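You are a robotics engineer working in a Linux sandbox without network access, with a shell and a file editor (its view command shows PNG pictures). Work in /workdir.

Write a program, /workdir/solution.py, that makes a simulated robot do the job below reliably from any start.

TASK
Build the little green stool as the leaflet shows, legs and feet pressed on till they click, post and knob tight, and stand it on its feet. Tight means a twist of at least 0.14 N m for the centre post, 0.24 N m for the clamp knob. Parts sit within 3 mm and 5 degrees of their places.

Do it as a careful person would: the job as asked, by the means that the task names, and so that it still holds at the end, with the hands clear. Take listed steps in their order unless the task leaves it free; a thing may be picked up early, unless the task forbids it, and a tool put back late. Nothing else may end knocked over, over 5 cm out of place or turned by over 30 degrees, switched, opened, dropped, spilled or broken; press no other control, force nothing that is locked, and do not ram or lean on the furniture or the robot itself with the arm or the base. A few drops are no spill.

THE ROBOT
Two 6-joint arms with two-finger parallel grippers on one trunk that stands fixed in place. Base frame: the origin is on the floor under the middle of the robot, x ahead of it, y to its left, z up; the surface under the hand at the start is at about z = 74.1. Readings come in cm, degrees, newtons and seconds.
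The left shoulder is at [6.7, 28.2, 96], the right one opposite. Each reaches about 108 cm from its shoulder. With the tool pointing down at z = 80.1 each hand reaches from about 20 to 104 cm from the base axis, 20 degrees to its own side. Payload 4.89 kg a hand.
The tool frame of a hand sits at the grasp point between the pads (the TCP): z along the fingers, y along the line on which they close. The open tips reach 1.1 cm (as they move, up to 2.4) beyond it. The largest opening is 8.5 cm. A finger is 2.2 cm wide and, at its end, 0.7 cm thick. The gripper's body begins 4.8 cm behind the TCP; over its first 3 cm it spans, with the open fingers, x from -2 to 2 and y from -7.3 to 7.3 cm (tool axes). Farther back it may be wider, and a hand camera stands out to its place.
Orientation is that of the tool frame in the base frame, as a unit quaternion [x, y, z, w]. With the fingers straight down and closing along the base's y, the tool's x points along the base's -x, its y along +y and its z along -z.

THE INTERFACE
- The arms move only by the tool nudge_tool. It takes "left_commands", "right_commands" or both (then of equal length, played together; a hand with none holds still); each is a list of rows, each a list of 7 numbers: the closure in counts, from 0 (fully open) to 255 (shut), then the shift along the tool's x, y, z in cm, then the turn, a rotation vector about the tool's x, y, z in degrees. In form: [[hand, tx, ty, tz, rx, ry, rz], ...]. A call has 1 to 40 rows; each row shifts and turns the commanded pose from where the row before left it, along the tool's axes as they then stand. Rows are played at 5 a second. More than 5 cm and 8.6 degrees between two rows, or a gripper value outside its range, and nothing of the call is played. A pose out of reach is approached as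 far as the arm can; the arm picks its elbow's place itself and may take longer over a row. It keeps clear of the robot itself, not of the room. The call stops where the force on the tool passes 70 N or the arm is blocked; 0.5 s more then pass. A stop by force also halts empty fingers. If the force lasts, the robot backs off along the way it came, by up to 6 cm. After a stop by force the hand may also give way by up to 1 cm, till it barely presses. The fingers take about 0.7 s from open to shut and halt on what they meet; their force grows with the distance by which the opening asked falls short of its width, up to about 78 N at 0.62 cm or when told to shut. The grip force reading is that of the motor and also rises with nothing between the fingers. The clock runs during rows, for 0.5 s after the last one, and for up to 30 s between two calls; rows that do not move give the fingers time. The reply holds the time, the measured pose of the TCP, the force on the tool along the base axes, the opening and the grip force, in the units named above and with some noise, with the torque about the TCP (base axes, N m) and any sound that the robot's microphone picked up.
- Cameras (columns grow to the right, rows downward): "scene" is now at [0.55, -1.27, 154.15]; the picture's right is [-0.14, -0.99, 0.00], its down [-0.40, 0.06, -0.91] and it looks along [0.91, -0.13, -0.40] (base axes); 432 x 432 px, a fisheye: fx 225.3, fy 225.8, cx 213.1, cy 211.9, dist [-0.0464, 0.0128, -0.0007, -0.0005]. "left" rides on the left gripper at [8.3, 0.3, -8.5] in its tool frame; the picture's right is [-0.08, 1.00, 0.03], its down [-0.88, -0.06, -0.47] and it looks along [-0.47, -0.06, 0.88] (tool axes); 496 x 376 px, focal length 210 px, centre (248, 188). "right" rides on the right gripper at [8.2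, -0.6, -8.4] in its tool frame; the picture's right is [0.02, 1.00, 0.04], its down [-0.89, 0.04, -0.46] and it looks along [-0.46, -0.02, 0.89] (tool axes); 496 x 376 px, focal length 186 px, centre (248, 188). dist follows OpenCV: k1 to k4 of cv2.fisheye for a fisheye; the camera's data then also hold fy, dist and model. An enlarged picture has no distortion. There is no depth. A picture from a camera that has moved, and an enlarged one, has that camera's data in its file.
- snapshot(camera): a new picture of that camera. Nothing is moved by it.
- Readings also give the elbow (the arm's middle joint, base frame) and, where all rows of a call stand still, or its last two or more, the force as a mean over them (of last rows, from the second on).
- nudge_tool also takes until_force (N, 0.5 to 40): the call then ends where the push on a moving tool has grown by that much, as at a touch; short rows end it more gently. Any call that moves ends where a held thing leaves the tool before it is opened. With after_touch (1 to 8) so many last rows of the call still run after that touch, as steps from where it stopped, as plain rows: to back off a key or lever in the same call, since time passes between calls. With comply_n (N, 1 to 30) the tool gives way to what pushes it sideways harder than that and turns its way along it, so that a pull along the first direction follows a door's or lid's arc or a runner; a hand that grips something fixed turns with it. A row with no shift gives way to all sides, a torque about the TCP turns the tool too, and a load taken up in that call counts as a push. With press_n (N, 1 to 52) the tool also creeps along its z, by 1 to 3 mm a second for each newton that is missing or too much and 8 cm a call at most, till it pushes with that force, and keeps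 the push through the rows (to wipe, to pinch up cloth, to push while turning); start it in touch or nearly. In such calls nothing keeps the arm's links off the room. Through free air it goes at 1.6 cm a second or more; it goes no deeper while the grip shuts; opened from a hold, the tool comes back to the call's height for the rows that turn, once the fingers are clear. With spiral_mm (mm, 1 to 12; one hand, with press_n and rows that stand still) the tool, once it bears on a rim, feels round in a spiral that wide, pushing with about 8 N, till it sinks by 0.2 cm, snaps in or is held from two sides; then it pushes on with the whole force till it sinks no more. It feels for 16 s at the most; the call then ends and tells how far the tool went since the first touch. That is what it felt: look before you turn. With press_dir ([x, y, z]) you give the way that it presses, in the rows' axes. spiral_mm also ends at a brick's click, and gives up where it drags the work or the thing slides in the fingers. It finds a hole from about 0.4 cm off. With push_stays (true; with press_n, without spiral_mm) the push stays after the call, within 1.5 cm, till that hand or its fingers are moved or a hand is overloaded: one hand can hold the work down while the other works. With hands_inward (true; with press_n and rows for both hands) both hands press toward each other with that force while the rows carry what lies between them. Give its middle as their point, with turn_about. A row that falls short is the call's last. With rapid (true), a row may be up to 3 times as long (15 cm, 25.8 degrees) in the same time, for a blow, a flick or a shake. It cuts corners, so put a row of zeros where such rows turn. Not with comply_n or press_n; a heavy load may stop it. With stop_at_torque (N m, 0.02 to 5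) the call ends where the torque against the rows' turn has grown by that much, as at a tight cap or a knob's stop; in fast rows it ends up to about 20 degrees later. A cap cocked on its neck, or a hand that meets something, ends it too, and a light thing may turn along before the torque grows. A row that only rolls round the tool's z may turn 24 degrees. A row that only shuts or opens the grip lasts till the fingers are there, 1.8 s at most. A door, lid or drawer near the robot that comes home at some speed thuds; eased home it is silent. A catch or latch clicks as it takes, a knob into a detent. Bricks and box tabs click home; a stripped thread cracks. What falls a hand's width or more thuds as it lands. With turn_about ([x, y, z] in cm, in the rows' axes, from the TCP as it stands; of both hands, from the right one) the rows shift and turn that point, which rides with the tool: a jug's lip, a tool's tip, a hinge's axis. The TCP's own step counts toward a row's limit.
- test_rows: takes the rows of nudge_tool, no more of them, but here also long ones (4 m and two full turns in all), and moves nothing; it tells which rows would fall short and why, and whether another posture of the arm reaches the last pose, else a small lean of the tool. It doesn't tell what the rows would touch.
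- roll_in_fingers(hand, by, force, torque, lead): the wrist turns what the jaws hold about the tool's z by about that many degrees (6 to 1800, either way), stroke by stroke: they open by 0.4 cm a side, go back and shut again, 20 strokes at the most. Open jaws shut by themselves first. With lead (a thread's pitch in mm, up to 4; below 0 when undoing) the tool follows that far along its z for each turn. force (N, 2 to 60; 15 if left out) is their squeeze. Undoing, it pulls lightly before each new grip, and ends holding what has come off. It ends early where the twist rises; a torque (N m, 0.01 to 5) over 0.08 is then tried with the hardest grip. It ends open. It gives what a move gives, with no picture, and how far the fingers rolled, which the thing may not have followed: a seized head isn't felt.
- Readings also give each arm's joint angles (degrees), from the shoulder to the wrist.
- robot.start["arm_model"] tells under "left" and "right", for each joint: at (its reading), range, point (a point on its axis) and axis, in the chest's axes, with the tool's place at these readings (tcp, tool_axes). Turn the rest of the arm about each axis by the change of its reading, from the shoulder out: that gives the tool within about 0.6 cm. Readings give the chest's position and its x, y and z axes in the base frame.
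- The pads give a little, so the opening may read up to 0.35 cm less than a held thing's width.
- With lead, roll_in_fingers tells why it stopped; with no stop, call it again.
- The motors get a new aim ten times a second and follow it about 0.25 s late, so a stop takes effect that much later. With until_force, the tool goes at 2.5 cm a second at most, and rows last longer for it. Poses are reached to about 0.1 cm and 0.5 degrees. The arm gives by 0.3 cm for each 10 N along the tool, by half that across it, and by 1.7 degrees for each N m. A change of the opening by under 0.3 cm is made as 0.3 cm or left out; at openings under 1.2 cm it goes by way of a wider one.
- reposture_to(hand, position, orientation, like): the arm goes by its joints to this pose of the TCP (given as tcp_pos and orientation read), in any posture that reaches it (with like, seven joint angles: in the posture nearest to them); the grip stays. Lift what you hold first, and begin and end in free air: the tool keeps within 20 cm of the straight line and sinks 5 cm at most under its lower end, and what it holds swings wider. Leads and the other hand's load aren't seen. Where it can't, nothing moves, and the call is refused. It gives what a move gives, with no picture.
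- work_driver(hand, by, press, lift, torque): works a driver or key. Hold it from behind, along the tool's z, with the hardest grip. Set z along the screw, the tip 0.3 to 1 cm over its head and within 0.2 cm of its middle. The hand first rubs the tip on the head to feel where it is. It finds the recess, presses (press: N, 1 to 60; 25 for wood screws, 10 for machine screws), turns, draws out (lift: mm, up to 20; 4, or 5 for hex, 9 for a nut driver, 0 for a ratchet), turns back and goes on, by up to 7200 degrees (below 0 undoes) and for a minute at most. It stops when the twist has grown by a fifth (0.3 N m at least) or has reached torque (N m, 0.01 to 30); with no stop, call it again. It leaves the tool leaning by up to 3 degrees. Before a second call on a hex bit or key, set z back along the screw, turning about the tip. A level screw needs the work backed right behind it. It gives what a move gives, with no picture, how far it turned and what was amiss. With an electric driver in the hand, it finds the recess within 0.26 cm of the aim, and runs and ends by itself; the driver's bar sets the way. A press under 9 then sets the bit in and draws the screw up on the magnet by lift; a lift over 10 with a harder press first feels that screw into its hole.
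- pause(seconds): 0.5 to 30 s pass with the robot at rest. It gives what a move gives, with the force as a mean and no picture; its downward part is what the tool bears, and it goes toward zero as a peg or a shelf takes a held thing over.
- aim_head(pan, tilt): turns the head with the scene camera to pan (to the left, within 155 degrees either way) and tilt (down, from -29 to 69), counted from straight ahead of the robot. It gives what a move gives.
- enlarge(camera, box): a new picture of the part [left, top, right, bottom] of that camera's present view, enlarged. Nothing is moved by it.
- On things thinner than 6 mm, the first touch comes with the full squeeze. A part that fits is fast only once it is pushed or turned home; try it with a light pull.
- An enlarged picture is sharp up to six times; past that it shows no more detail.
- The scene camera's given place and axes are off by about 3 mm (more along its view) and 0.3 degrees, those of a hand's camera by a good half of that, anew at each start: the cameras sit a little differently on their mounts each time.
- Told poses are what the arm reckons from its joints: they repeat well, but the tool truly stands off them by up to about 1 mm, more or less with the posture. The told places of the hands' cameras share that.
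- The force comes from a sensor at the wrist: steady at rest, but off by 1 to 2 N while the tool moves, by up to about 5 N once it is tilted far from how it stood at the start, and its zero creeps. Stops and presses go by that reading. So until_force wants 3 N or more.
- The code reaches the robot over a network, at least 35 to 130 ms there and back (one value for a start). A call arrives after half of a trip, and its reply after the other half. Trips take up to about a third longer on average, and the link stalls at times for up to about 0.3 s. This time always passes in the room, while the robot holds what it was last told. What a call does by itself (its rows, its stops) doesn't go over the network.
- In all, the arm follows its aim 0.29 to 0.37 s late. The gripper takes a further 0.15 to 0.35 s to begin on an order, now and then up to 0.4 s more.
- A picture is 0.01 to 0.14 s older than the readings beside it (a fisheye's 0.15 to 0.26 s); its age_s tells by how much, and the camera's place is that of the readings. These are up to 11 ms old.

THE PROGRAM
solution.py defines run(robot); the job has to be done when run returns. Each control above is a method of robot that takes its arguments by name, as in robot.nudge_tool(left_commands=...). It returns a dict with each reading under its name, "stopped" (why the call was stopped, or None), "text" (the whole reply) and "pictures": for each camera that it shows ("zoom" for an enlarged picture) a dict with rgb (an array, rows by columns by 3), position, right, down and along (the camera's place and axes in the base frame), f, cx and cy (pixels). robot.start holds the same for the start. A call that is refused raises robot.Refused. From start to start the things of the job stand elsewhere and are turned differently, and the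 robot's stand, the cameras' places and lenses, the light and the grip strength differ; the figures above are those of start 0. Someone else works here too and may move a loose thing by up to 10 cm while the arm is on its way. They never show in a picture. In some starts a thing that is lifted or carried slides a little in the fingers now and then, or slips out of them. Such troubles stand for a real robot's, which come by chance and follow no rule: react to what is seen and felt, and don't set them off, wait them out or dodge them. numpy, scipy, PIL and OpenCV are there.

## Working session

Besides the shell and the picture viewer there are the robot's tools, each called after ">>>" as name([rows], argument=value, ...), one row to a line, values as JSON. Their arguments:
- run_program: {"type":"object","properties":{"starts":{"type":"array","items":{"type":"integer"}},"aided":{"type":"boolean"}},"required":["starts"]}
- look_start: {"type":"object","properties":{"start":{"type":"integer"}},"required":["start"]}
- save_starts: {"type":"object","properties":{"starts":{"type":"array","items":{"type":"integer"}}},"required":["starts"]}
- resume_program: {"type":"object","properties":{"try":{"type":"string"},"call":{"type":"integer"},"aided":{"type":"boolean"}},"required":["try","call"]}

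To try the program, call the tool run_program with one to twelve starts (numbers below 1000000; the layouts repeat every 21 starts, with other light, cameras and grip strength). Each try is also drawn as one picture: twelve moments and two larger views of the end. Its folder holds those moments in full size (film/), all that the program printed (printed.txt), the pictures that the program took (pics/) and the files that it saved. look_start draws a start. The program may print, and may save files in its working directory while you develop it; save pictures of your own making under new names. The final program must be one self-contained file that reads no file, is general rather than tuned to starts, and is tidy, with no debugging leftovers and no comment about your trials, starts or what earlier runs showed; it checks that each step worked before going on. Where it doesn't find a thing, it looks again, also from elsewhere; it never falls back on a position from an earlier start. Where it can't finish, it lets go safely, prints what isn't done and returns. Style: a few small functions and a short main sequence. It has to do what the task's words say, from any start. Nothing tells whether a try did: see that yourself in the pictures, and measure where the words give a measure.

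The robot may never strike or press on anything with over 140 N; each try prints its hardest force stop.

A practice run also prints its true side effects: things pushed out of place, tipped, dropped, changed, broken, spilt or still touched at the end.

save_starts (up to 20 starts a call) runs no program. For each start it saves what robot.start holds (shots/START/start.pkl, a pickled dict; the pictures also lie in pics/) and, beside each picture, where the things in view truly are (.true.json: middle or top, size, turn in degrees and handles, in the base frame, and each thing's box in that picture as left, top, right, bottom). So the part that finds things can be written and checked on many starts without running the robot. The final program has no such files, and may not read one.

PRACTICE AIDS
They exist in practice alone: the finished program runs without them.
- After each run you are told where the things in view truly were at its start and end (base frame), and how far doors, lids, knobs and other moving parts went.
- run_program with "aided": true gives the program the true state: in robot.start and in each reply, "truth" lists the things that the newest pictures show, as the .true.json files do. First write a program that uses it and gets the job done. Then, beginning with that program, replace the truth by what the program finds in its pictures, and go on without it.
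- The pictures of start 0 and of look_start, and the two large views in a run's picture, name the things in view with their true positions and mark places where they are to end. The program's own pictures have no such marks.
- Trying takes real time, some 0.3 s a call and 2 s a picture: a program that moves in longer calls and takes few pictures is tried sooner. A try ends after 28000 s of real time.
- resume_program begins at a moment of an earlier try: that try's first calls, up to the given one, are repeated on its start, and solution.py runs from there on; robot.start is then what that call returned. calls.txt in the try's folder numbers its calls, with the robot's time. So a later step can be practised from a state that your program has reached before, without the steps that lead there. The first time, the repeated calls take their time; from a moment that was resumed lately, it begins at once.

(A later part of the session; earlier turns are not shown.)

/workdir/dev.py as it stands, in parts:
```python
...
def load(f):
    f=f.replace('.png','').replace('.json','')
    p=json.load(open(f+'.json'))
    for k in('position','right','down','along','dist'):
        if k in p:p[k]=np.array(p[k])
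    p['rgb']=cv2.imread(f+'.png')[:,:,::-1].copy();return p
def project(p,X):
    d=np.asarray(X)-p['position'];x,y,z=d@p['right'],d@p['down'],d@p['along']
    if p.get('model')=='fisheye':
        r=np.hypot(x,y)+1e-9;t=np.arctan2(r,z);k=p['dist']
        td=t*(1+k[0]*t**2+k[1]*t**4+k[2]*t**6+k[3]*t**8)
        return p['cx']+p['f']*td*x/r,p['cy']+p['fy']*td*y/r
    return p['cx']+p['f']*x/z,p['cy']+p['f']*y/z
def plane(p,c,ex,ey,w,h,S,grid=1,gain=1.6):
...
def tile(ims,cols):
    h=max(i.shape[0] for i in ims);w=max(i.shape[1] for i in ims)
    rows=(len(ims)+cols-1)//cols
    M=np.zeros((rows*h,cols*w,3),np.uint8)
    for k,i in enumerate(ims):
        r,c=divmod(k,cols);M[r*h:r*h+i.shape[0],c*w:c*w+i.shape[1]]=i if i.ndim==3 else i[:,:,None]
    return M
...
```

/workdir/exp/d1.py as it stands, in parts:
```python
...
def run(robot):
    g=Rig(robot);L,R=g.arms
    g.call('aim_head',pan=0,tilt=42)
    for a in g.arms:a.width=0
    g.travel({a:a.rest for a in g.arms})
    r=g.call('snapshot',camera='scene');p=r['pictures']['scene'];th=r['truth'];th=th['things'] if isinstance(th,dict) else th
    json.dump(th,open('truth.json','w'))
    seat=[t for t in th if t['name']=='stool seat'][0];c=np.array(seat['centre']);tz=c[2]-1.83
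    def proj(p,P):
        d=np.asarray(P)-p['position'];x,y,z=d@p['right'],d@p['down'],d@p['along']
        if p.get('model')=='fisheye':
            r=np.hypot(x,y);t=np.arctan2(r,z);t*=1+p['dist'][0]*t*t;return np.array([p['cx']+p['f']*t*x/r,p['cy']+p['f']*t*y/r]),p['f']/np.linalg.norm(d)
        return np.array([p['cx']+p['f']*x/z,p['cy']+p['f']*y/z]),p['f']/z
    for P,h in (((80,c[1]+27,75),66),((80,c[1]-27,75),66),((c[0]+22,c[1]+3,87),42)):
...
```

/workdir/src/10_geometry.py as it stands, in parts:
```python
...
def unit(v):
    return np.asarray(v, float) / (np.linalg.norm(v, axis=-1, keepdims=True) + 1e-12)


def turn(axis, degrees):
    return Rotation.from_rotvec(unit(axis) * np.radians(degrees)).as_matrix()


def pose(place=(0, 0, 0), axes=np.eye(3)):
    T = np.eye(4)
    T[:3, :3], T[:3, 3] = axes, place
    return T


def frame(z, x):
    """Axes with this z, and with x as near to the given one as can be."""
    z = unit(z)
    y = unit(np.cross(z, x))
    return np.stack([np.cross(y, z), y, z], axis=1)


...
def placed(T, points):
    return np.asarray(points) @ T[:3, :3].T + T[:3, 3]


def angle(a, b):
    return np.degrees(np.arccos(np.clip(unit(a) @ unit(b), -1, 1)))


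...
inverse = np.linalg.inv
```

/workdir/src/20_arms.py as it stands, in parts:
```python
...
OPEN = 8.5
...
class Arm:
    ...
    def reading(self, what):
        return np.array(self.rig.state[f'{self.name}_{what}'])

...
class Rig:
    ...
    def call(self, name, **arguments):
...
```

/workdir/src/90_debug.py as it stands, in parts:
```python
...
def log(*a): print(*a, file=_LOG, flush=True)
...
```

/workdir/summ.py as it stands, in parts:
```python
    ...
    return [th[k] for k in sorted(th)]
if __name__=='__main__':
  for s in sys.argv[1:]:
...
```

View /tmp/m.png

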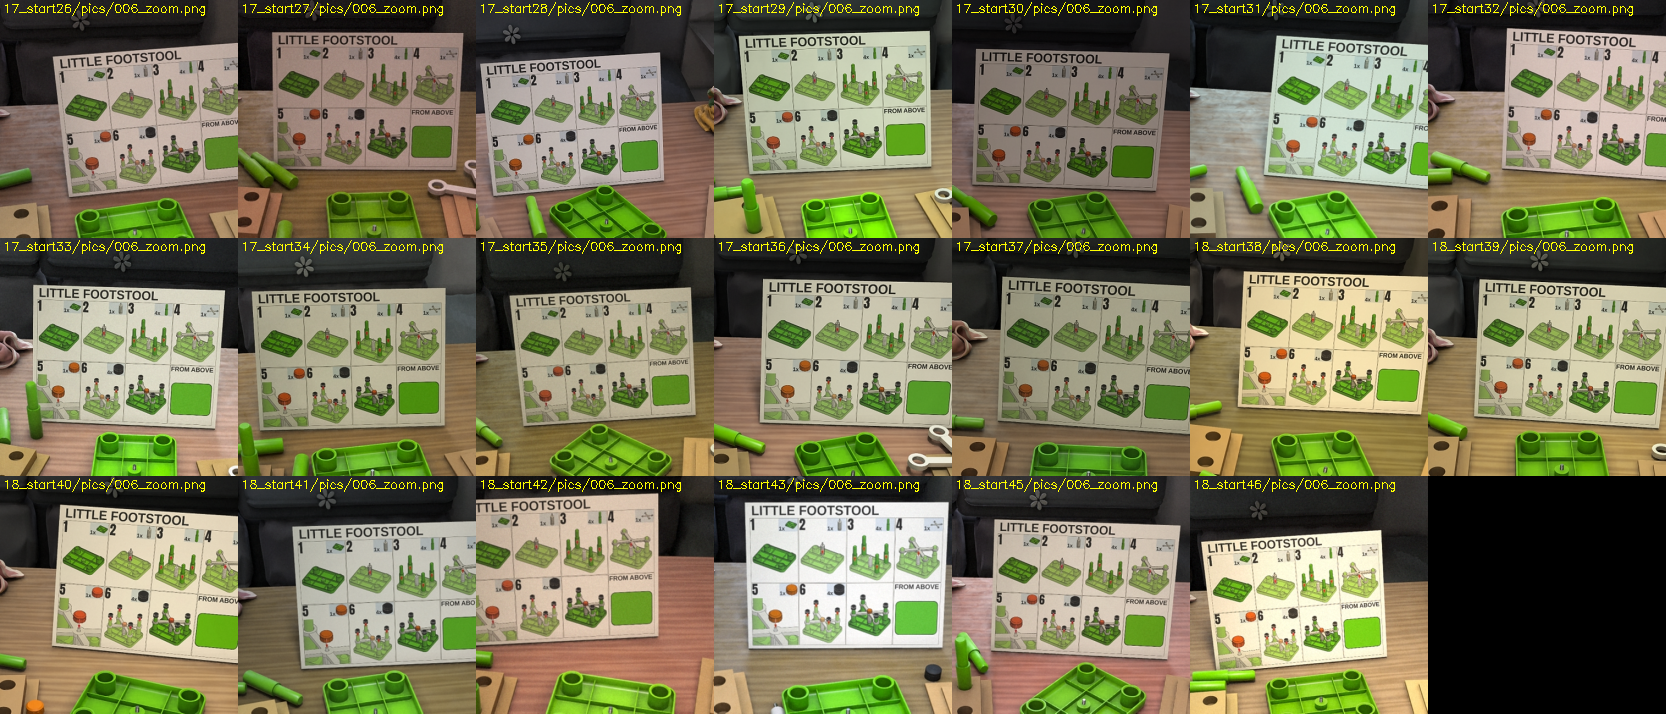

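```bash
cd /workdir && cat > ds.py <<'E'
import glob,json,numpy as np,cv2
from dev import load,project,tile
RUNS=[r for r in sorted(glob.glob('runs/01[78]_start*')) if glob.glob(r+'/truth.json')]
def truth(r):return json.load(open(r+'/truth.json'))
def survey(r):return [load(f'{r}/pics/{n}.png') for n in('004_zoom','005_zoom','008_left','009_right')]
def tablez(th):
    s=[t for t in th if t['name']=='stool seat'][0];return s['centre'][2]-1.825*s['size'][0]/23
E
cat > /tmp/a.py <<'E'
import sys;sys.path.insert(0,'/workdir')
from ds import *
from collections import defaultdict
S=defaultdict(list)
for r in RUNS:
    th=truth(r);z=tablez(th);sy=[t for t in th if t['name']=='stool seat'][0]['centre'][1]
    for k,p in enumerate(survey(r)):
        L=np.log(cv2.GaussianBlur(p['rgb'].astype('f4'),(0,0),1.2)+8);side=1-2*(k%2)
        def at(P):
            u,v=project(p,np.array(P,float));u=np.clip(np.round(u).astype(int),0,L.shape[1]-1);v=np.clip(np.round(v).astype(int),0,L.shape[0]-1);return L[v,u]
        G=np.array([[x,sy+side*y,z] for x in range(62,100) for y in range(0,55)]);ref=np.median(at(G),0)
        for t in th:
            c=np.array(t['centre']);n=t['name']
            if n=='stool leg insert' and side==1:S['block'].append(at([*c[:2],z+3])-ref)
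            if (c[1]-sy)*side<0 or 'fan' in n or 'insert' in n:continue
            if n=='cross brace':y=np.radians(t['yaw']+35);c=c+2*np.array([np.cos(y),np.sin(y),.1])
            S[n+('/scene' if k<2 else '/hand')].append(at(c)-ref)
        S['ref'].append(ref);S['bg'].extend(at(G[(np.abs(G[:,1]-sy)>46)])-ref)
np.set_printoptions(precision=2,suppress=True,linewidth=200)
for n,v in sorted(S.items()):
    v=np.array(v);f=np.c_[v[:,1],v[:,0]-v[:,1],v[:,2]-v[:,1],v[:,2]-v[:,0]]
    print(f'{n:20}',*[f'{m} {np.percentile(f[:,i],[3,50,97])}' for i,m in enumerate(('G','R-G','B-G','B-R'))])
E
python3 /tmp/a.py; cat runs/017_start26/pics/004_zoom.json | tr -d ' \n' | cut -c1-400; echo; ls runs/017_start26/pics | tr '\n' ' ' | sed 's/[0-9a-z_]*.json //g'; cat runs/017_start26/index.json | cut -c1-420
```

```text
bg                   G [-0.51 -0.17  0.2 ] R-G [-0.23  0.07  0.18] B-G [-0.15  0.1   0.27] B-R [-0.12  0.02  0.34]
centre post/hand     G [0.36 0.47 0.8 ] R-G [-0.2  -0.1   0.05] B-G [0.22 0.36 0.57] B-R [0.33 0.47 0.59]
centre post/scene    G [0.23 0.44 0.65] R-G [-0.13 -0.08  0.03] B-G [0.1  0.3  0.46] B-R [0.23 0.35 0.49]
clamp knob/hand      G [-0.33 -0.03  0.34] R-G [0.28 0.42 0.66] B-G [-0.72 -0.15  0.21] B-R [-1.21 -0.57 -0.27]
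clamp knob/scene     G [-0.32 -0.09  0.17] R-G [0.36 0.47 0.75] B-G [-1.29 -0.5  -0.05] B-R [-1.94 -1.1  -0.54]
cross brace/hand     G [0.44 0.56 0.7 ] R-G [-0.21 -0.14 -0.09] B-G [0.2  0.32 0.42] B-R [0.36 0.46 0.55]
cross brace/scene    G [0.08 0.5  0.62] R-G [-0.19 -0.14 -0.05] B-G [0.16 0.3  0.48] B-R [0.32 0.43 0.57]
ref                  G [4.47 4.76 5.03] R-G [-0.02  0.13  0.27] B-G [-0.64 -0.37 -0.2 ] B-R [-0.73 -0.51 -0.32]
rubber foot/hand     G [-1.13 -0.86 -0.56] R-G [-0.22 -0.14 -0.03] B-G [0.24 0.35 0.5 ] B-R [0.39 0.5  0.61]
rubber foot/scene    G [-1.2  -0.79 -0.53] R-G [-0.2  -0.13 -0.02] B-G [0.18 0.31 0.53] B-R [0.33 0.45 0.65]
stool leg/hand       G [0.01 0.44 0.66] R-G [-0.75 -0.56 -0.36] B-G [-1.76 -0.84 -0.26] B-R [-1.1  -0.29  0.16]
stool leg/scene      G [-0.1   0.23  0.58] R-G [-0.72 -0.57 -0.39] B-G [-2.18 -1.09 -0.42] B-R [-1.51 -0.52  0.01]
stool seat/hand      G [0.2  0.5  0.69] R-G [-0.65 -0.46 -0.25] B-G [-0.82 -0.38  0.16] B-R [-0.24  0.12  0.42]
stool seat/scene     G [0.14 0.34 0.6 ] R-G [-0.65 -0.5  -0.3 ] B-G [-1.56 -0.66  0.15] B-R [-0.91 -0.11  0.43]
{"position":[-0.24,0.01,151.32],"right":[0.001,-1.0,0.0],"down":[-0.6703,-0.0007,-0.7421],"along":[0.7421,0.0007,-0.6703],"f":594.2,"cx":394.4,"cy":198.1,"age_s":0.215}

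000_left.png 000_right.png 000_scene.png 003_scene.png 004_zoom.png 005_zoom.png 006_zoom.png 008_left.png 009_right.png 013_right.png 016_right.png 018_right.png 022_left.png 025_left.png 027_zoom.png 030_zoom.png 033_zoom.png 036_zoom.png 039_zoom.png 042_zoom.png 045_zoom.png 048_zoom.png 051_zoom.png 054_zoom.png 059_zoom.png 062_zoom.png 065_zoom.png 068_zoom.png 072_zoom.png 074_zoom.png 078_zoom.png 080_zoom.png 083_zoom.png 086_zoom.png [["seat", [83.2, 1.4, 75.5], [12]], ["seat", [83.2, 1.4, 75.5], [14]], ["seat", [83.2, 1.4, 75.5], [16]], ["seat", [83.2, 1.4, 75.5], [19]], ["seat", [83.2, 1.4, 75.5], [21]], ["centre post", [72.1, 33.9, 75.8], [23, 25]], ["stool leg", [68.5, 26.1, 76.0], [28, 30]], ["stool leg", [76.9, 48.5, 75.3], [33, 35]], ["stool leg", [96.6, 47.5, 75.3], [38, 40]], ["rubber foot", [75.4, 18.4, 75.6], [43, 45]], ["cross brace",
```

```bash
cd /workdir && cat > src/30_shapes.py <<'E'

# ---------------------------------------------------------------- shapes

def lathe(*profile, at=((0, 0),)):
    """The corners of a convex body: a profile of (radius, height), turned about upright axes."""
    a = np.radians(np.arange(0, 360, 15))
    return np.array([(x + r * c, y + r * s, z) for x, y in at for r, z in profile
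                     for c, s in zip(np.cos(a), np.sin(a))])


def box(xs, ys, zs):
    return np.array(list(itertools.product(xs, ys, zs)), float)


CORNERS = np.array([(1, 1), (-1, 1), (-1, -1), (1, -1)])
SOCKETS = CORNERS * (8.5, 6.0)
# Weights for log red, green and blue; with them a part stands out from wood and card by about 1.
GREEN, ORANGE, WHITE, BLACK = np.array([(-2, 2, 0), (2.2, -2, -0.2), (-1.6, 0.1, 1.9), (-0.8, -0.7, 0.8)], 'f4')
TINT = dict(seat=GREEN, post=WHITE, leg=GREEN, brace=WHITE, knob=ORANGE, foot=BLACK, leaflet=WHITE)
SHAPE = dict(
    seat=[lathe((1.9, 0), (2.5, 0.6), (2.5, 2.1), at=CORNERS * (9, 6.5))]
    + [lathe((2.05, 1), (2.05, 3.65), at=[s]) for s in SOCKETS],
    post=[lathe((1.3, 0), (1.3, 7.0))],
    leg=[lathe((1.3, 0), (1.525, 0.25), (1.525, 8.0)), lathe((1.2, 8.0), (1.2, 14.15), (0.95, 14.4))],
    brace=[lathe((2, 0), (2, 1.15), at=[s]) for s in SOCKETS] + [lathe((1.6, 0), (1.6, 1.15))]
    + [lathe((0.8, 0), (0.8, 1.15), at=[s, -s]) for s in SOCKETS[:2]],
    knob=[lathe((1.72, 0), (1.72, 1.55), (1.45, 1.8))],
    foot=[lathe((1.675, 0), (1.675, 2.2))])
LENGTH = dict(seat=3.65, post=7.0, leg=14.4, brace=1.15, knob=1.8, foot=2.2)


def tip_reach(width):
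    return np.interp(width, [0, 3.5, 5.5, 7, OPEN], [2.36, 2.26, 1.96, 1.6, 1.05])


def fingers(width):
    """Convex bodies, in the tool's frame, that cover what a hand's camera sees of its gripper."""
    y, z = width / 2, tip_reach(width)
    tip = box((-1.2, 1.2), (y - 0.05, y + 0.85), (z + 0.05,))
    root = box((-1.4, 1.4), (y - 0.05, y + 1.7), (z - 3.7,))
    joint = box((-1.9, 1.9), (y + 0.1, y + 3.4), (z - 3.7, z - 5.2))
    knuckle = box((-2.1, 2.1), (0.4, 5 + width / 3.5), (-7.2,))
    one = [np.vstack([tip, root]), np.vstack([joint, knuckle])]
    return one + [body * (1, -1, 1) for body in one] + [box((-2, 3.4), (-4, 4), (-7.5, -5.6))]

E
cat > src/40_vision.py <<'E'

# ---------------------------------------------------------------- seeing

def nudged(T, change, about=(0, 0, 0)):
    """The pose, shifted and turned by six numbers in its own axes."""
    R = Rotation.from_rotvec(change[3:6], degrees=True).as_matrix()
    return T @ pose(change[:3] + about - R @ about, R)


def camera_pose(picture):
    return pose(picture['position'], np.stack([picture[k] for k in ('right', 'down', 'along')], axis=1))


class Camera:
    """A camera, and how far it truly sits from its told place."""

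    def __init__(self, rig, name, arm=None):
        self.rig, self.name, self.arm, self.error = rig, name, arm, np.zeros(6)
        self.doubt = np.array([0.3, 0.3, 0.5, 0.3, 0.3, 0.3]) * (0.55 if arm else 1)
        self.lens = rig.call('snapshot', camera=name)['pictures'][name]
        self.mount = inverse(self.carrier()) @ camera_pose(self.lens)

    def carrier(self):
        return self.arm.pose if self.arm else np.eye(4)

    def look(self, point=None, radius=None):
        """A new view: all that the camera sees, or enlarged round a point."""
        if point is None:
            picture = self.rig.call('snapshot', camera=self.name)['pictures'][self.name]
        else:
            picture = self.rig.call('enlarge', camera=self.name, box=self.window(point, radius))['pictures']['zoom']
        view = View(picture, self)
        if self.arm:
            view.hide([placed(self.arm.pose, body) for body in fingers(self.arm.reading('opening'))])
        return view

    def window(self, point, radius):
        lens, size = self.lens, np.array(self.lens['rgb'].shape[1::-1])
        ray = placed(inverse(self.carrier() @ self.mount), point)
        depth = max(ray[2], 1)
        if lens.get('model') == 'fisheye':
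            depth = np.linalg.norm(ray) * np.sinc(angle(ray, Z) / 180)
        half = size / 2 * np.clip(2 * radius * lens['f'] / depth / size.min(), 0.2, 1)
        middle = np.clip(lens['f'] * ray[:2] / depth + (lens['cx'], lens['cy']), half, size - half)
        return [int(round(v)) for v in (*(middle - half), *(middle + half))]


class View:
    """A picture, with a mask of what in it is not hidden."""

    def __init__(self, picture, camera):
        self.camera, self.told = camera, camera_pose(picture)
        self.focal, self.centre = picture['f'], np.array([picture['cx'], picture['cy']])
        self.rgb = cv2.GaussianBlur(np.asarray(picture['rgb'], 'f4'), (0, 0), 0.8)
        self.clear = np.ones(self.rgb.shape[:2], 'f4')

    def project(self, points, error=None):
        T = nudged(self.told, self.camera.error if error is None else error)
        rays = (points - T[:3, 3]) @ T[:3, :3]
        return self.centre + self.focal * rays[..., :2] / np.maximum(rays[..., 2:], 0.5)

    def sample(self, image, pixels):
        return cv2.remap(image, pixels.astype('f4'), None, cv2.INTER_LINEAR)

    def cover(self, bodies):
        mask = np.zeros(self.clear.shape, 'f4')
        for body in bodies:
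            cv2.fillConvexPoly(mask, cv2.convexHull(np.int32(8 * self.project(body))), 1, shift=3)
        return mask

    def hide(self, bodies):
        self.clear = self.clear * (1 - cv2.dilate(self.cover(bodies), np.ones((5, 5))))

    def outline(self, bodies):
        """Points on the bodies' common outline that the view shows, and its normals there."""
        points, normals = [], []
        for body in bodies:
            pixels = self.project(body)
            ring = cv2.convexHull(pixels.astype('f4'), returnPoints=False)[:, 0]
            ring = np.append(ring, ring[0])
            sides = np.diff(pixels[ring], axis=0)
            along = np.append(0, np.cumsum(np.linalg.norm(sides, axis=1)))
            at = np.linspace(0, along[-1], int(np.clip(along[-1] / 4, 12, 240)), endpoint=False)
            points.append(np.stack([np.interp(at, along, c) for c in body[ring].T], axis=1))
            normals.append(unit(sides[np.searchsorted(along, at, 'right') - 1])[:, ::-1] * (1, -1))
        points, normals = np.vstack(points), np.vstack(normals)
        near = self.project(points)[:, None] + normals[:, None] * np.array([[3], [-3]])
        shown = (self.sample(self.cover(bodies), near)[:, 0] < 0.1) & (self.sample(self.clear, near).min(1) > 0.9)
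        return points[shown], normals[shown]

    def edges(self, bodies, tint, reach):
        """Seeks the outline within reach: its points and normals, the edges found, and their weights."""
        points, normals = self.outline(bodies)
        if not len(points):
            return points, normals, normals, np.zeros(0)
        pixels, each = self.project(points), np.arange(len(points))
        span = int(np.clip(reach * self.focal / np.linalg.norm(points.mean(0) - self.told[:3, 3]), 3, 60))
        steps = np.arange(-span - 3, span + 4)
        line = pixels[:, None] + normals[:, None] * steps[:, None]
        rgb, clear = self.sample(self.rgb, line), self.sample(self.clear, line) > 0.99
        shade = np.log(rgb + 8) @ tint
        drop = (shade[:, :-6] + shade[:, 1:-5] - shade[:, 5:-1] - shade[:, 6:]) / 2 * clear[:, :-6] * clear[:, 6:]
        slope = np.linalg.norm(rgb[:, 2:] - rgb[:, :-2], axis=2)
        best = (np.sqrt(slope[:, 2:-2]) * np.clip(drop, 0, 1) * np.exp(-0.5 * (steps[3:-3] / span) ** 2)).argmax(1)
        a, b, c = (slope[each, best + i] for i in (1, 2, 3))
        offset = steps[best + 3] + np.clip((c - a) / (2 * np.maximum(2 * b - a - c, 1e-3)), -1, 1)
        return points, normals, pixels + normals * offset[:, None], np.clip(4 * drop[each, best] - 0.8, 0, 1)


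class Part:
    """A part of the stool, and where it is."""

    def __init__(self, kind, T, scale):
        self.kind, self.pose, self.scale, self.quality = kind, T, scale, 0.0

    @property
    def axis(self):
        return self.pose[:3, 2]

    @property
    def middle(self):
        return self.point(Z * LENGTH[self.kind] / 2)

    def point(self, local):
        return placed(self.pose, self.scale * np.asarray(local))

    def bodies(self):
        return [self.point(body) for body in SHAPE[self.kind]]

    def at(self, T):
        return Part(self.kind, T, self.scale)

    def reversed(self):
        return self.at(self.pose @ pose(Z * LENGTH[self.kind] * self.scale, turn(X, 180)))

    def changed(self, change):
        about = Z * LENGTH[self.kind] / 2 * self.scale
        return Part(self.kind, nudged(self.pose, change, about), self.scale + change[6])


def fit(part, views, doubt, reach=1.0, calibrate=False):
    """The part, moved till its outline lies on the views' edges.

    doubt tells how far off its shifts and turns may be, in its own axes. With calibrate,
    the part's size and the cameras' errors are found too.
    """
    cameras = list({view.camera: None for view in views}) if calibrate else []
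    doubt = np.concatenate([doubt, [0.03 * calibrate]] + [camera.doubt for camera in cameras])
    state = np.concatenate([np.zeros(7)] + [camera.error / camera.doubt for camera in cameras])
    free = np.eye(len(state))[doubt > 0]

    def misses(state):
        change = state * doubt
        guess, errors = part.changed(change), dict(zip(cameras, change[7:].reshape(-1, 6)))
        return np.concatenate([
            ((view.project(guess.point(local), errors.get(view.camera)) - found) * normals).sum(1) / blur
            for view, local, normals, found, blur in matches])

    for span in np.geomspace(reach, 0.2, 6):
        guess, matches, weights = part.changed(state * doubt), [], []
        for view in views:
            points, normals, found, weight = view.edges(guess.bodies(), TINT[part.kind], span)
            blur = 0.6 + 0.04 * view.focal / np.linalg.norm(guess.middle - view.told[:3, 3])
            matches.append((view, placed(inverse(guess.pose), points) / guess.scale, normals, found, blur))
            weights.extend(weight)
        for _ in range(2):
            miss = misses(state)
            trust = 0.3 * np.array(weights) / (1 + (miss * 0.15 / span) ** 2) ** 2
            J = np.stack([misses(state + 1e-3 * step) - miss for step in free]) / 1e-3
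            state = state - np.linalg.solve(J * trust @ J.T + np.eye(len(J)), J * trust @ miss + free @ state) @ free
        for camera, error in zip(cameras, (state * doubt)[7:].reshape(-1, 6)):
            camera.error = error
    result = part.changed(state * doubt)
    result.quality = np.sum(weights * np.exp(-(misses(state) / 1.5) ** 2)) / max(len(weights), 30)
    return result

E
cat > vt.py <<'E'
import glob,json,sys,time
exec(''.join(open(f).read() for f in sorted(glob.glob('src/[1-8]*.py'))))
from ds import RUNS,truth,tablez,load,tile
np.set_printoptions(precision=2,suppress=True,linewidth=220)
NAMES={'stool leg':'leg','centre post':'post','clamp knob':'knob','rubber foot':'foot','cross brace':'brace','stool seat':'seat'}
class Cam:
    def __init__(s,r,name):
        s.name=name;s.arm=name!='scene';s.error=np.zeros(6);s.doubt=np.array([.3,.3,.5,.3,.3,.3])*(.55 if s.arm else 1)
        if s.arm:
            import re
            l=[x for x in open(r+'/log.txt') if x.startswith('  #7 ')][0];p=eval(re.search(name[0].upper()+r'\d+ (\[.*?\])',l)[1]);sd=1 if name=='left' else -1
            s.mount=inverse(pose(p,frame([0,sd*np.sin(.42),-np.cos(.42)],sd*Y)))@camera_pose(load(r+'/pics/'+('008_left' if sd>0 else '009_right')))
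    def view(s,f,w=8.5):
        v=View(load(f),s)
        if s.arm:v.hide([placed(v.told@inverse(s.mount),b) for b in fingers(w)])
        return v
def dataset(r):
    C={n:Cam(r,n) for n in('scene','left','right')};P=[f for f in sorted(glob.glob(r+'/pics/*.png')) if '/000_' not in f][1:]
    sv=[C['scene'].view(P[0]),C['scene'].view(P[1]),C['left'].view(P[3]),C['right'].view(P[4])]
    cal=[C['right' if 'right' in f else 'left'].view(f) for f in P[5:10]]
    idx=json.load(open(r+'/index.json'))[5:] if glob.glob(r+'/index.json') else []
    th=truth(r);seat=[t for t in th if t['name']=='stool seat'][0]
    close=[([t for t in th if t['centre']==c][0],[C['left' if c[1]>seat['centre'][1] else 'right'].view(f,5.2) for f in P[10+2*i:12+2*i]]) for i,(n,c,_) in enumerate(idx)]
    return C,sv,cal,close,th,seat
def draw(v,parts,mask=True):
    im=np.clip(v.rgb[:,:,::-1]*1.3,0,255).astype('u1').copy()
    if mask:cv2.drawContours(im,cv2.findContours((v.clear<.5).astype('u1'),cv2.RETR_LIST,1)[0],-1,(255,255,0),1)
    for p in parts:
        for u in v.project(v.outline(p.bodies())[0]):cv2.circle(im,tuple(np.int32(u*8+4)),4,(255,0,255),-1,shift=3)
    return im
E
cat > t1.py <<'E'
from vt import *
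ims=[]
for r in RUNS:
    C,sv,cal,close,th,t=dataset(r);z=tablez(th);t0=time.time()
    s=Part('seat',pose([t['centre'][0]+.5,t['centre'][1]-.4,z+.5],turn(Z,t['yaw']+2)),1)
    s=fit(s,sv+cal,[2,2,2,0,0,5],1.5,True);s=fit(s,sv+cal,[2,2,2,0,0,5],.4,True)
    print(r[-2:],s.pose[:3,3]-[*t['centre'][:2],z],'%.3f q%.2f'%(s.scale-t['size'][0]/23,s.quality),C['right'].error,'%.1fs'%(time.time()-t0))
    if len(ims)<4:ims+=[draw(v,[s]) for v in (cal[0],cal[3])]
cv2.imwrite('/tmp/m.png',cv2.resize(tile(ims,2),None,fx=1.4,fy=1.4))
E
python3 t1.py
```

```text
26 [ 0.17 -0.04 -0.08] -0.020 q0.70 [ 0.14  0.07  0.05 -0.04  0.1   0.04] 0.2s
27 [-0.04 -0.07 -0.25] -0.005 q0.68 [ 0.13 -0.08 -0.52 -0.07  0.13 -0.07] 0.2s
28 [ 0.14 -0.08 -0.27] -0.019 q0.66 [ 0.17 -0.07  0.07 -0.06  0.09  0.02] 0.2s
29 [-0.08  0.05 -0.05] -0.023 q0.62 [ 0.27  0.    0.52 -0.    0.09  0.12] 0.2s
30 [ 0.03 -0.06  0.21] -0.018 q0.68 [ 0.12 -0.03 -0.22 -0.08  0.07 -0.02] 0.2s
31 [-0.04  0.08  0.5 ] -0.032 q0.67 [ 0.23 -0.06 -0.21 -0.13  0.13 -0.1 ] 0.2s
32 [-0.02 -0.05 -0.39] -0.009 q0.64 [ 0.07  0.06 -0.23 -0.05  0.05 -0.02] 0.2s
33 [ 0.12 -0.06 -0.18] -0.012 q0.66 [ 0.01  0.17 -0.29 -0.19 -0.01  0.04] 0.2s
34 [ 0.17 -0.11  0.14] -0.016 q0.66 [ 0.1  -0.    0.55  0.06 -0.03  0.06] 0.2s
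35 [ 0.16  0.01 -0.08] -0.011 q0.70 [ 0.31  0.05  0.31 -0.19  0.12 -0.21] 0.2s
36 [-0.01  0.03 -0.14] -0.006 q0.65 [ 0.11  0.08 -0.32 -0.05  0.07 -0.13] 0.2s
37 [-0.1  -0.08 -0.09] -0.017 q0.65 [ 0.01 -0.04 -0.35  0.05 -0.02 -0.02] 0.2s
38 [-0.07 -0.02  0.62] -0.035 q0.69 [ 0.2   0.19  0.28 -0.22  0.13 -0.06] 0.2s
39 [-0.02  0.11  0.13] -0.014 q0.64 [ 0.08  0.03 -0.28 -0.07  0.03 -0.03] 0.2s
40 [-0.09 -0.01 -0.42] -0.011 q0.68 [ 0.26  0.08 -0.39 -0.11  0.24 -0.03] 0.3s
41 [0.03 0.02 0.02] -0.036 q0.71 [0.13 0.05 0.38 0.05 0.02 0.1 ] 0.3s
42 [-0.08  0.1  -0.23] -0.008 q0.68 [ 0.27  0.   -0.33  0.04  0.19 -0.06] 0.3s
43 [ 0.12 -0.01 -0.39] -0.002 q0.65 [-0.05  0.01  0.1   0.05  0.04  0.03] 0.2s
45 [ 0.24 -0.02 -0.56] -0.009 q0.65 [ 0.26 -0.21 -0.17  0.15  0.22 -0.07] 0.2s
46 [ 0.06 -0.03 -0.63] -0.007 q0.70 [ 0.04 -0.13 -0.15  0.    0.1  -0.1 ] 0.2s
```

View /tmp/m.png

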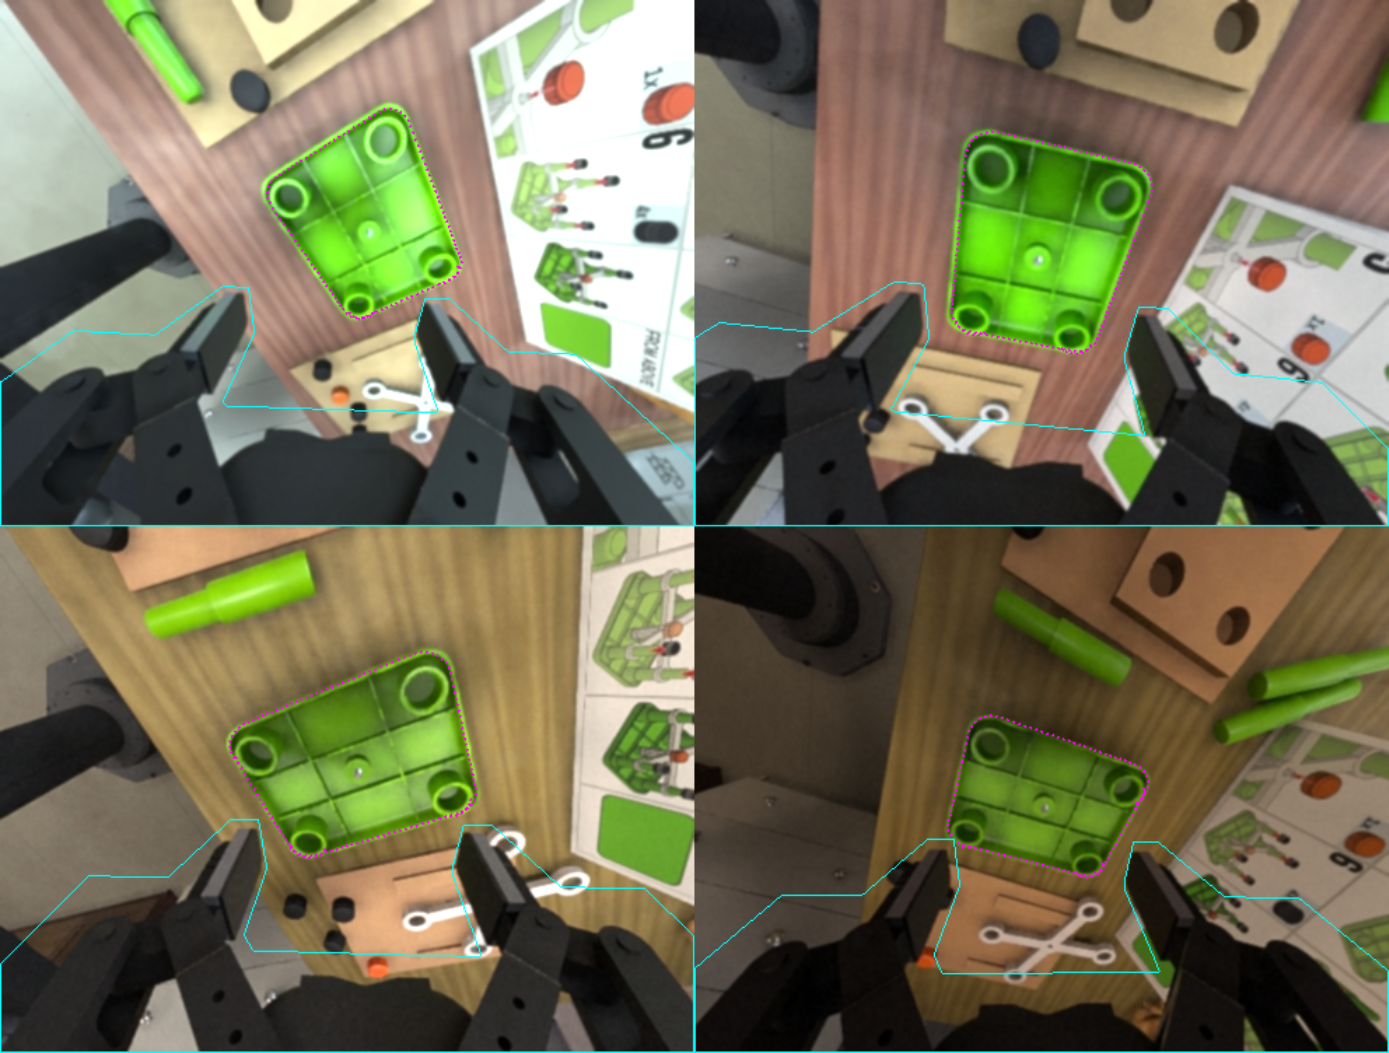

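```bash
cd /workdir && python3 - <<'E'
s=open('src/40_vision.py').read()
a=s.index("        slope = np.linalg.norm(rgb");b=s.index("class Part")
s=s[:a]+'''        lengths = np.linalg.norm(rgb[:, 2:] - rgb[:, :-2], axis=2)[:, 2:-2]
        best = (lengths ** 0.3 * np.clip(drop, 0, 1.5) * np.exp(-0.5 * (steps[3:-3] / span) ** 2)).argmax(1)
        near = rgb[each[:, None], best[:, None] + np.arange(7)]
        level = (near * (tint / (near[:, -1:] + 8))).sum(2)
        falls = np.maximum(-np.diff(level, axis=1), 1e-6) ** 2
        offset = steps[best + 3] + falls @ np.arange(-2.5, 3) / falls.sum(1)
        return points, normals, pixels + normals * offset[:, None], np.clip(4 * drop[each, best] - 0.8, 0, 1)


'''+s[b:]
open('src/40_vision.py','w').write(s)
E
cat > t2.py <<'E'
from vt import *
D={'scene':[],'hand':[]}
for r in RUNS:
    C,sv,cal,close,th,t=dataset(r);z=tablez(th)
    s=Part('seat',pose([*t['centre'][:2],z],turn(Z,t['yaw'])),t['size'][0]/23)
    for v in sv+cal:
        P,n,f,w=v.edges(s.bodies(),GREEN,1.0)
        e=((f-v.project(P))*n).sum(1);L=np.abs(placed(inverse(s.pose),P)/s.scale);k=v.focal/((P-v.told[:3,3])@v.told[:3,2])
        D['hand' if v.camera.arm else 'scene'].append(np.c_[e,n,L,k][w>.5])
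for n,d in D.items():
    d=np.vstack(d);d=d[np.abs(d[:,0])<6];print(n,'bias,nx,ny',np.linalg.lstsq(np.c_[np.ones(len(d)),d[:,1:3]],d[:,0],rcond=None)[0])
    for zl,zh in((0,.3),(.3,1),(1,2),(2,2.2),(2.2,4)):
        m=(d[:,5]>=zl)&(d[:,5]<zh);o=[]
        for nm,mm in(('long',d[:,3]<8),('short',d[:,4]<5.5),('corner',(d[:,3]>10.2)&(d[:,4]>7.7)),('rest',(d[:,3]>=8)&(d[:,4]>=5.5))):
            x=d[m&mm];o.append(f'{nm} {np.median(x[:,0]/x[:,6]):.2f} ({len(x)})' if len(x)>20 else '')
        print('  z',zl,zh,*o)
E
python3 t2.py; python3 - <<'E'
import sys;sys.path.insert(0,'/workdir')
import os;os.chdir('/workdir')
from ds import *
for r in RUNS[:8]:print([t['size'] for t in truth(r) if t['name'] in('stool seat','cross brace')],end=' ')
E
```

```text
scene bias,nx,ny [ 0.16 -0.44 -0.9 ]
  z 0 0.3  short 0.41 (32)  
  z 0.3 1 long -0.19 (584) short -0.03 (352) corner -0.21 (85) rest -0.17 (355)
  z 1 2    rest -0.04 (37)
  z 2 2.2 long 0.22 (551) short 0.13 (382) corner 0.24 (65) rest 0.19 (234)
  z 2.2 4 long 0.18 (72) short -0.03 (87)  rest -0.03 (257)
hand bias,nx,ny [ 0.32 -1.    0.42]
  z 0 0.3    
  z 0.3 1 long -0.12 (1746) short -0.09 (962) corner -0.04 (205) rest -0.08 (1005)
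  z 1 2   corner 0.13 (61) rest 0.11 (127)
  z 2 2.2 long 0.10 (3494) short 0.09 (2503) corner 0.15 (719) rest 0.11 (2651)
  z 2.2 4 long 0.15 (146) short 0.08 (198)  rest 0.01 (1004)
[[22.6, 17.7, 3.6], [20.6, 15.7, 1.1]] [[23.1, 18.1, 3.7], [21.1, 16.1, 1.2]] [[22.3, 17.4, 3.5], [20.3, 15.5, 1.1]] [[22.2, 17.4, 3.5], [20.2, 15.4, 1.1]] [[23.0, 18.0, 3.6], [21.0, 16.0, 1.1]] [[22.3, 17.5, 3.5], [20.3, 15.5, 1.1]] [[23.8, 18.7, 3.8], [21.7, 16.6, 1.2]] [[22.2, 17.4, 3.5], [20.2, 15.4, 1.1]] 
```

```bash
cd /workdir && sed -i "s/np.array(\[picture\['cx'\], picture\['cy'\]\])$/np.array([picture['cx'], picture['cy']]) - 0.5/" src/40_vision.py && cat > t3.py <<'E'
from vt import *
_p=View.project
View.project=lambda s,P,e=None:_p(s,P[...,:3],e)
def calibrate(kind,make,p0,names,cases,doubt,cal,iters=4):
    p=np.array(p0,float)
    for it in range(iters):
        SHAPE[kind]=make(p);dS=[[(a-b)/1e-3 for a,b in zip(make(p+1e-3*e),make(p))] for e in np.eye(len(p))]
        n=len(p)+3;H=np.eye(n)*1;g=np.zeros(n);Q=[];E=[]
        for part0,views in cases:
            part=fit(part0,views,doubt,.8,cal);Q.append(part.quality)
            if part.quality<.35:continue
            E.append([*(part.middle-part0.middle),part.scale-part0.scale])
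            cams=list({v.camera:0 for v in views}) if cal else [];A=[];B=[];R=[];W=[]
            for v in views:
                ext=[np.hstack([b]+[d[i]@part.pose[:3,:3].T*part.scale for d in dS]) for i,b in enumerate(part.bodies())]
                PE,_=v.outline(ext);P,nn,f,w=v.edges(part.bodies(),TINT[kind],.35)
                if not len(P):continue
                m=lambda P,e=None:((v.project(P,e)-f)*nn).sum(1);r=m(P);loc=placed(inverse(part.pose),P)/part.scale
                A.append(np.c_[np.array([(m(P+1e-3*PE[:,3+3*i:6+3*i])-r)/1e-3 for i in range(len(p))]).T,nn,np.ones(len(P))])
                d7=np.r_[doubt,.001]
                b=[(m(part.changed(1e-3*d7*e).point(loc))-r)/1e-3 for e in np.eye(7)]
                for c in cams:b+=[(m(P,c.error+1e-3*c.doubt*e)-r)/1e-3*(c is v.camera) for e in np.eye(6)]
                B.append(np.array(b).T);R.append(r);W.append(w/(1+(r/2)**2)**2*.3)
            A,B,R,W=np.vstack(A),np.vstack(B),np.concatenate(R),np.concatenate(W)
            rel=inverse(part0.pose)@part.pose
            x0=np.concatenate([np.r_[(part.middle-part0.middle)@part0.pose[:3,:3],Rotation.from_matrix(rel[:3,:3]).as_rotvec(degrees=True),part.scale-part0.scale]/np.maximum(d7,1e-6)*(d7>0)]+[c.error/c.doubt for c in cams])
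            K=np.linalg.inv(B.T*W@B+np.eye(B.shape[1]));AB=A.T*W@B
            H+=A.T*W@A-AB@K@AB.T;g+=A.T*W@R-AB@K@(B.T*W@R+x0)
        d=-np.linalg.solve(H,g);p+=d[:len(p)]
        if it in(0,iters-1):print(kind,dict(zip(names.split(),np.round(p,2).tolist())),'pix',d[-3:],'q',np.percentile(Q,[0,10,50]),'err',np.mean(E,0),np.std(E,0))
    return p
if __name__=='__main__':
    cases=[]
    for r in RUNS:
        C,sv,cal,close,th,t=dataset(r)
        cases.append((Part('seat',pose([*t['centre'][:2],tablez(th)],turn(Z,t['yaw'])),(t['size'][0]+t['size'][1])/41),sv+cal))
    mk=lambda p:[lathe((p[0]-.5,0),(p[0]-p[6],p[1]),(p[0],p[2]),at=CORNERS*(11.5-p[0],9-p[0]))]+[lathe((p[3],1),(p[3],p[4]),at=[s]) for s in SOCKETS]
    calibrate('seat',mk,[2.5,.6,2.1,2.05,3.65,0,0],'r z0 z1 rs zs - taper',cases,[.04,.04,.04,0,0,.3],True,6)
E
python3 t3.py
```

```text
seat {'r': 2.38, 'z0': 0.98, 'z1': 2.2, 'rs': 2.37, 'zs': 3.2, '-': 0.0, 'taper': 0.05} pix [-0.22  0.49  0.21] q [0.84 0.86 0.88] err [0.   0.01 0.01 0.  ] [0.04 0.04 0.01 0.  ]
seat {'r': 2.36, 'z0': 1.52, 'z1': 2.24, 'rs': 3.1, 'zs': 2.33, '-': 0.0, 'taper': 0.01} pix [-0.16  0.34  0.21] q [0.85 0.87 0.89] err [-0.    0.02  0.01  0.  ] [0.04 0.05 0.01 0.  ]
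```

```bash
cd /workdir && cat > t4.py <<'E'
from vt import *
ims=[]
for r in (RUNS[3],RUNS[7]):
    C,sv,cal,close,th,t=dataset(r)
    s=Part('seat',pose([*t['centre'][:2],tablez(th)],turn(Z,t['yaw'])),(t['size'][0]+t['size'][1])/41)
    s=fit(s,sv+cal,[.04,.04,.04,0,0,.3],.8,True)
    for v in (sv[0],cal[0],sv[3]):
        c=v.project(s.middle);h=int(np.abs(v.project(s.bodies()[0])-c).max())+4;k=300/h
        M=np.array([[k,0,300-k*c[0]],[0,k,300-k*c[1]]]);im=cv2.warpAffine(np.clip(v.rgb[:,:,::-1],0,255).astype('u1'),M,(600,600),flags=cv2.INTER_CUBIC)
        P,n,f,w=v.edges(s.bodies(),GREEN,.5)
        for u in v.project(P):cv2.circle(im,tuple(np.int32(M@[*u,1])),1,(255,0,255),-1)
        for u in f:cv2.circle(im,tuple(np.int32(M@[*u,1])),1,(255,255,255),-1)
        ims.append(im)
cv2.imwrite('/tmp/m.png',tile(ims,3))
E
python3 t4.py
```

```text
(no output)
```

View /tmp/m.png

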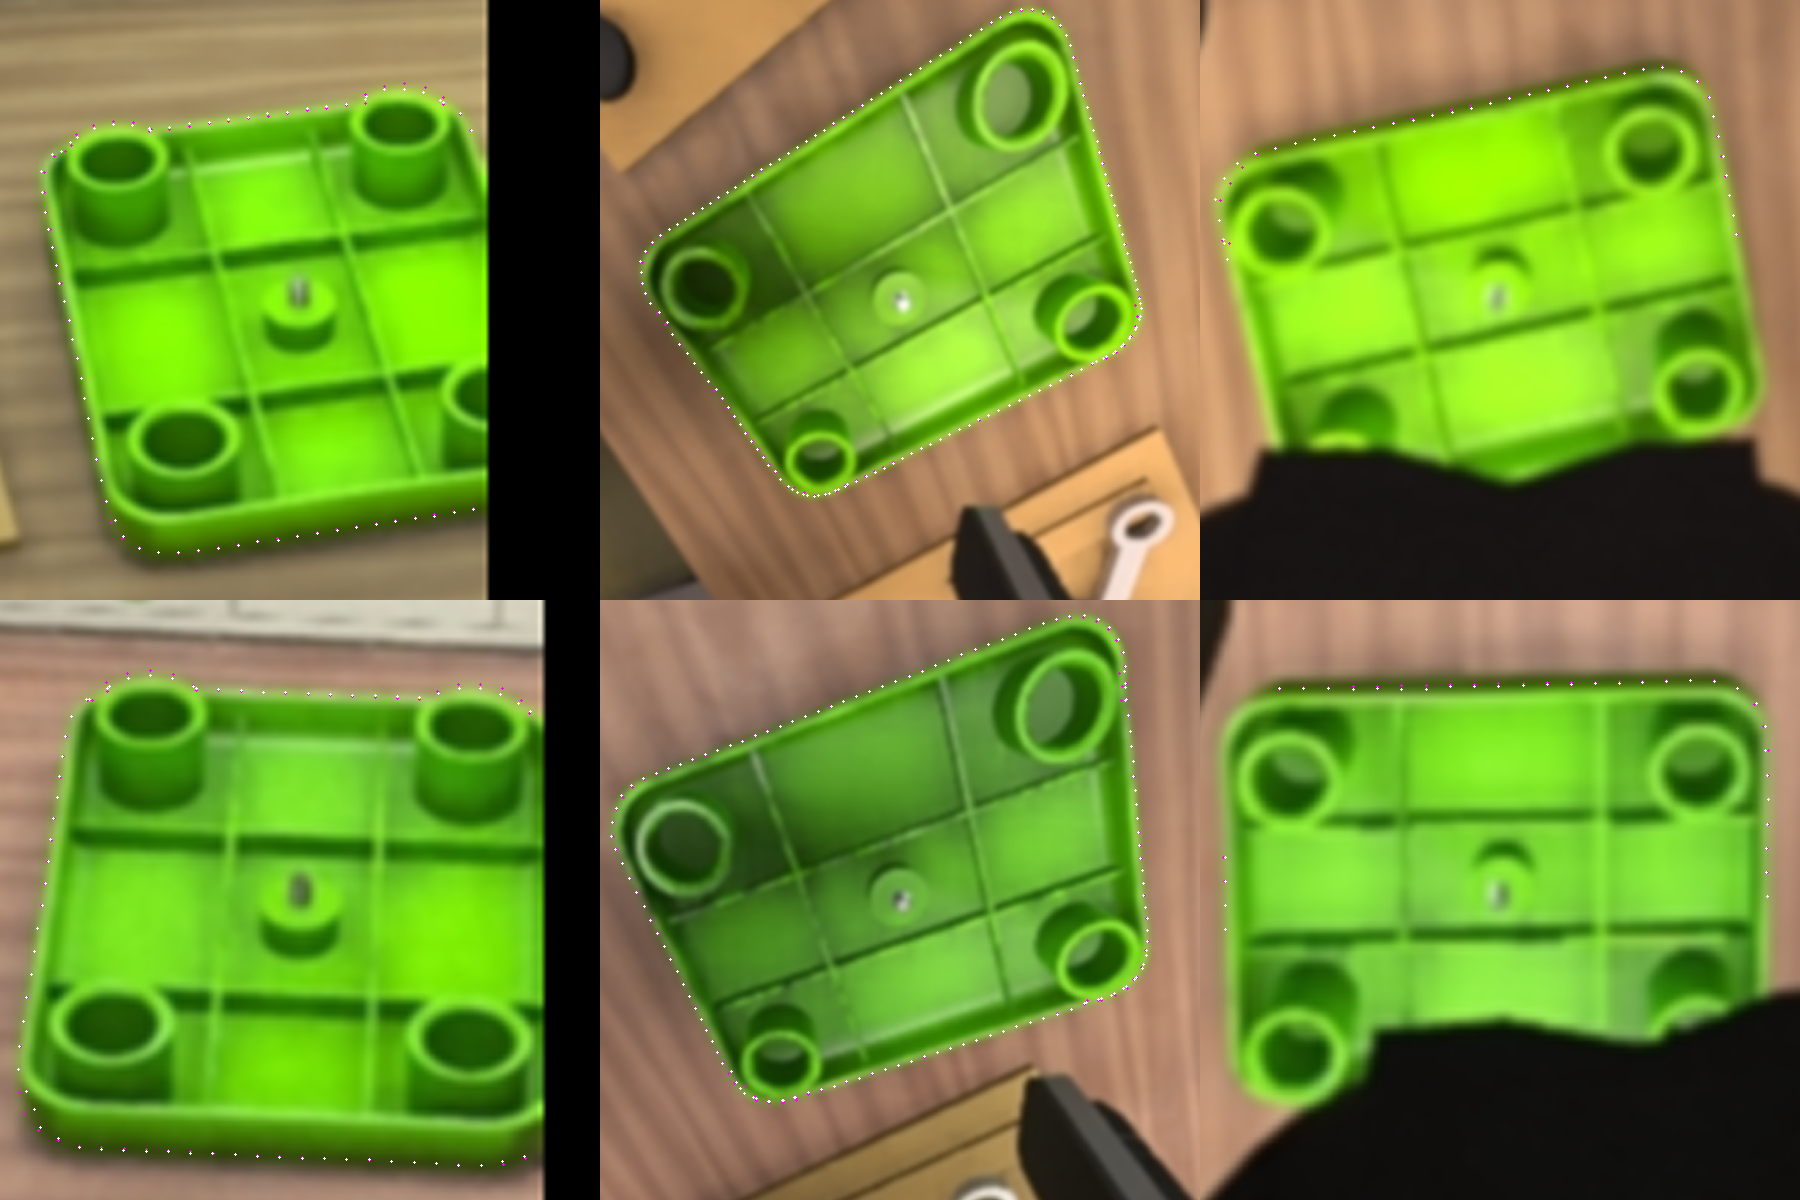

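```bash
cd /workdir && cat > t5.py <<'E'
from vt import *
from dev import plane,d
ims=[]
for r in (RUNS[0],RUNS[3],RUNS[7]):
    th=truth(r);z=tablez(th)
    for n,f,h in(('stool leg insert','008_left',.75),('stool leg insert','008_left',3.1),('stool brace insert','009_right',.8)):
        t=[t for t in th if t['name']==n][0]
        ims.append(plane(load(f'{r}/pics/{f}'),[*t['centre'][:2],z+h],d(t['yaw']),d(t['yaw']+90),16,16,13,2,1.2))
cv2.imwrite('/tmp/m.png',tile(ims,3))
print(*[(round([t for t in truth(r) if 'seat' in t['name']][0]['size'][0]/23,2),[t['size'][:2] for t in sorted(truth(r),key=lambda t:t['name']) if 'insert' in t['name']]) for r in RUNS[:12]])
E
python3 t5.py
```

```text
Traceback (most recent call last):
  File "/workdir/t5.py", line 7, in <module>
    t=[t for t in th if t['name']==n][0]
      ~~~~~~~~~~~~~~~~~~~~~~~~~~~~~~~^^^
IndexError: list index out of range
```

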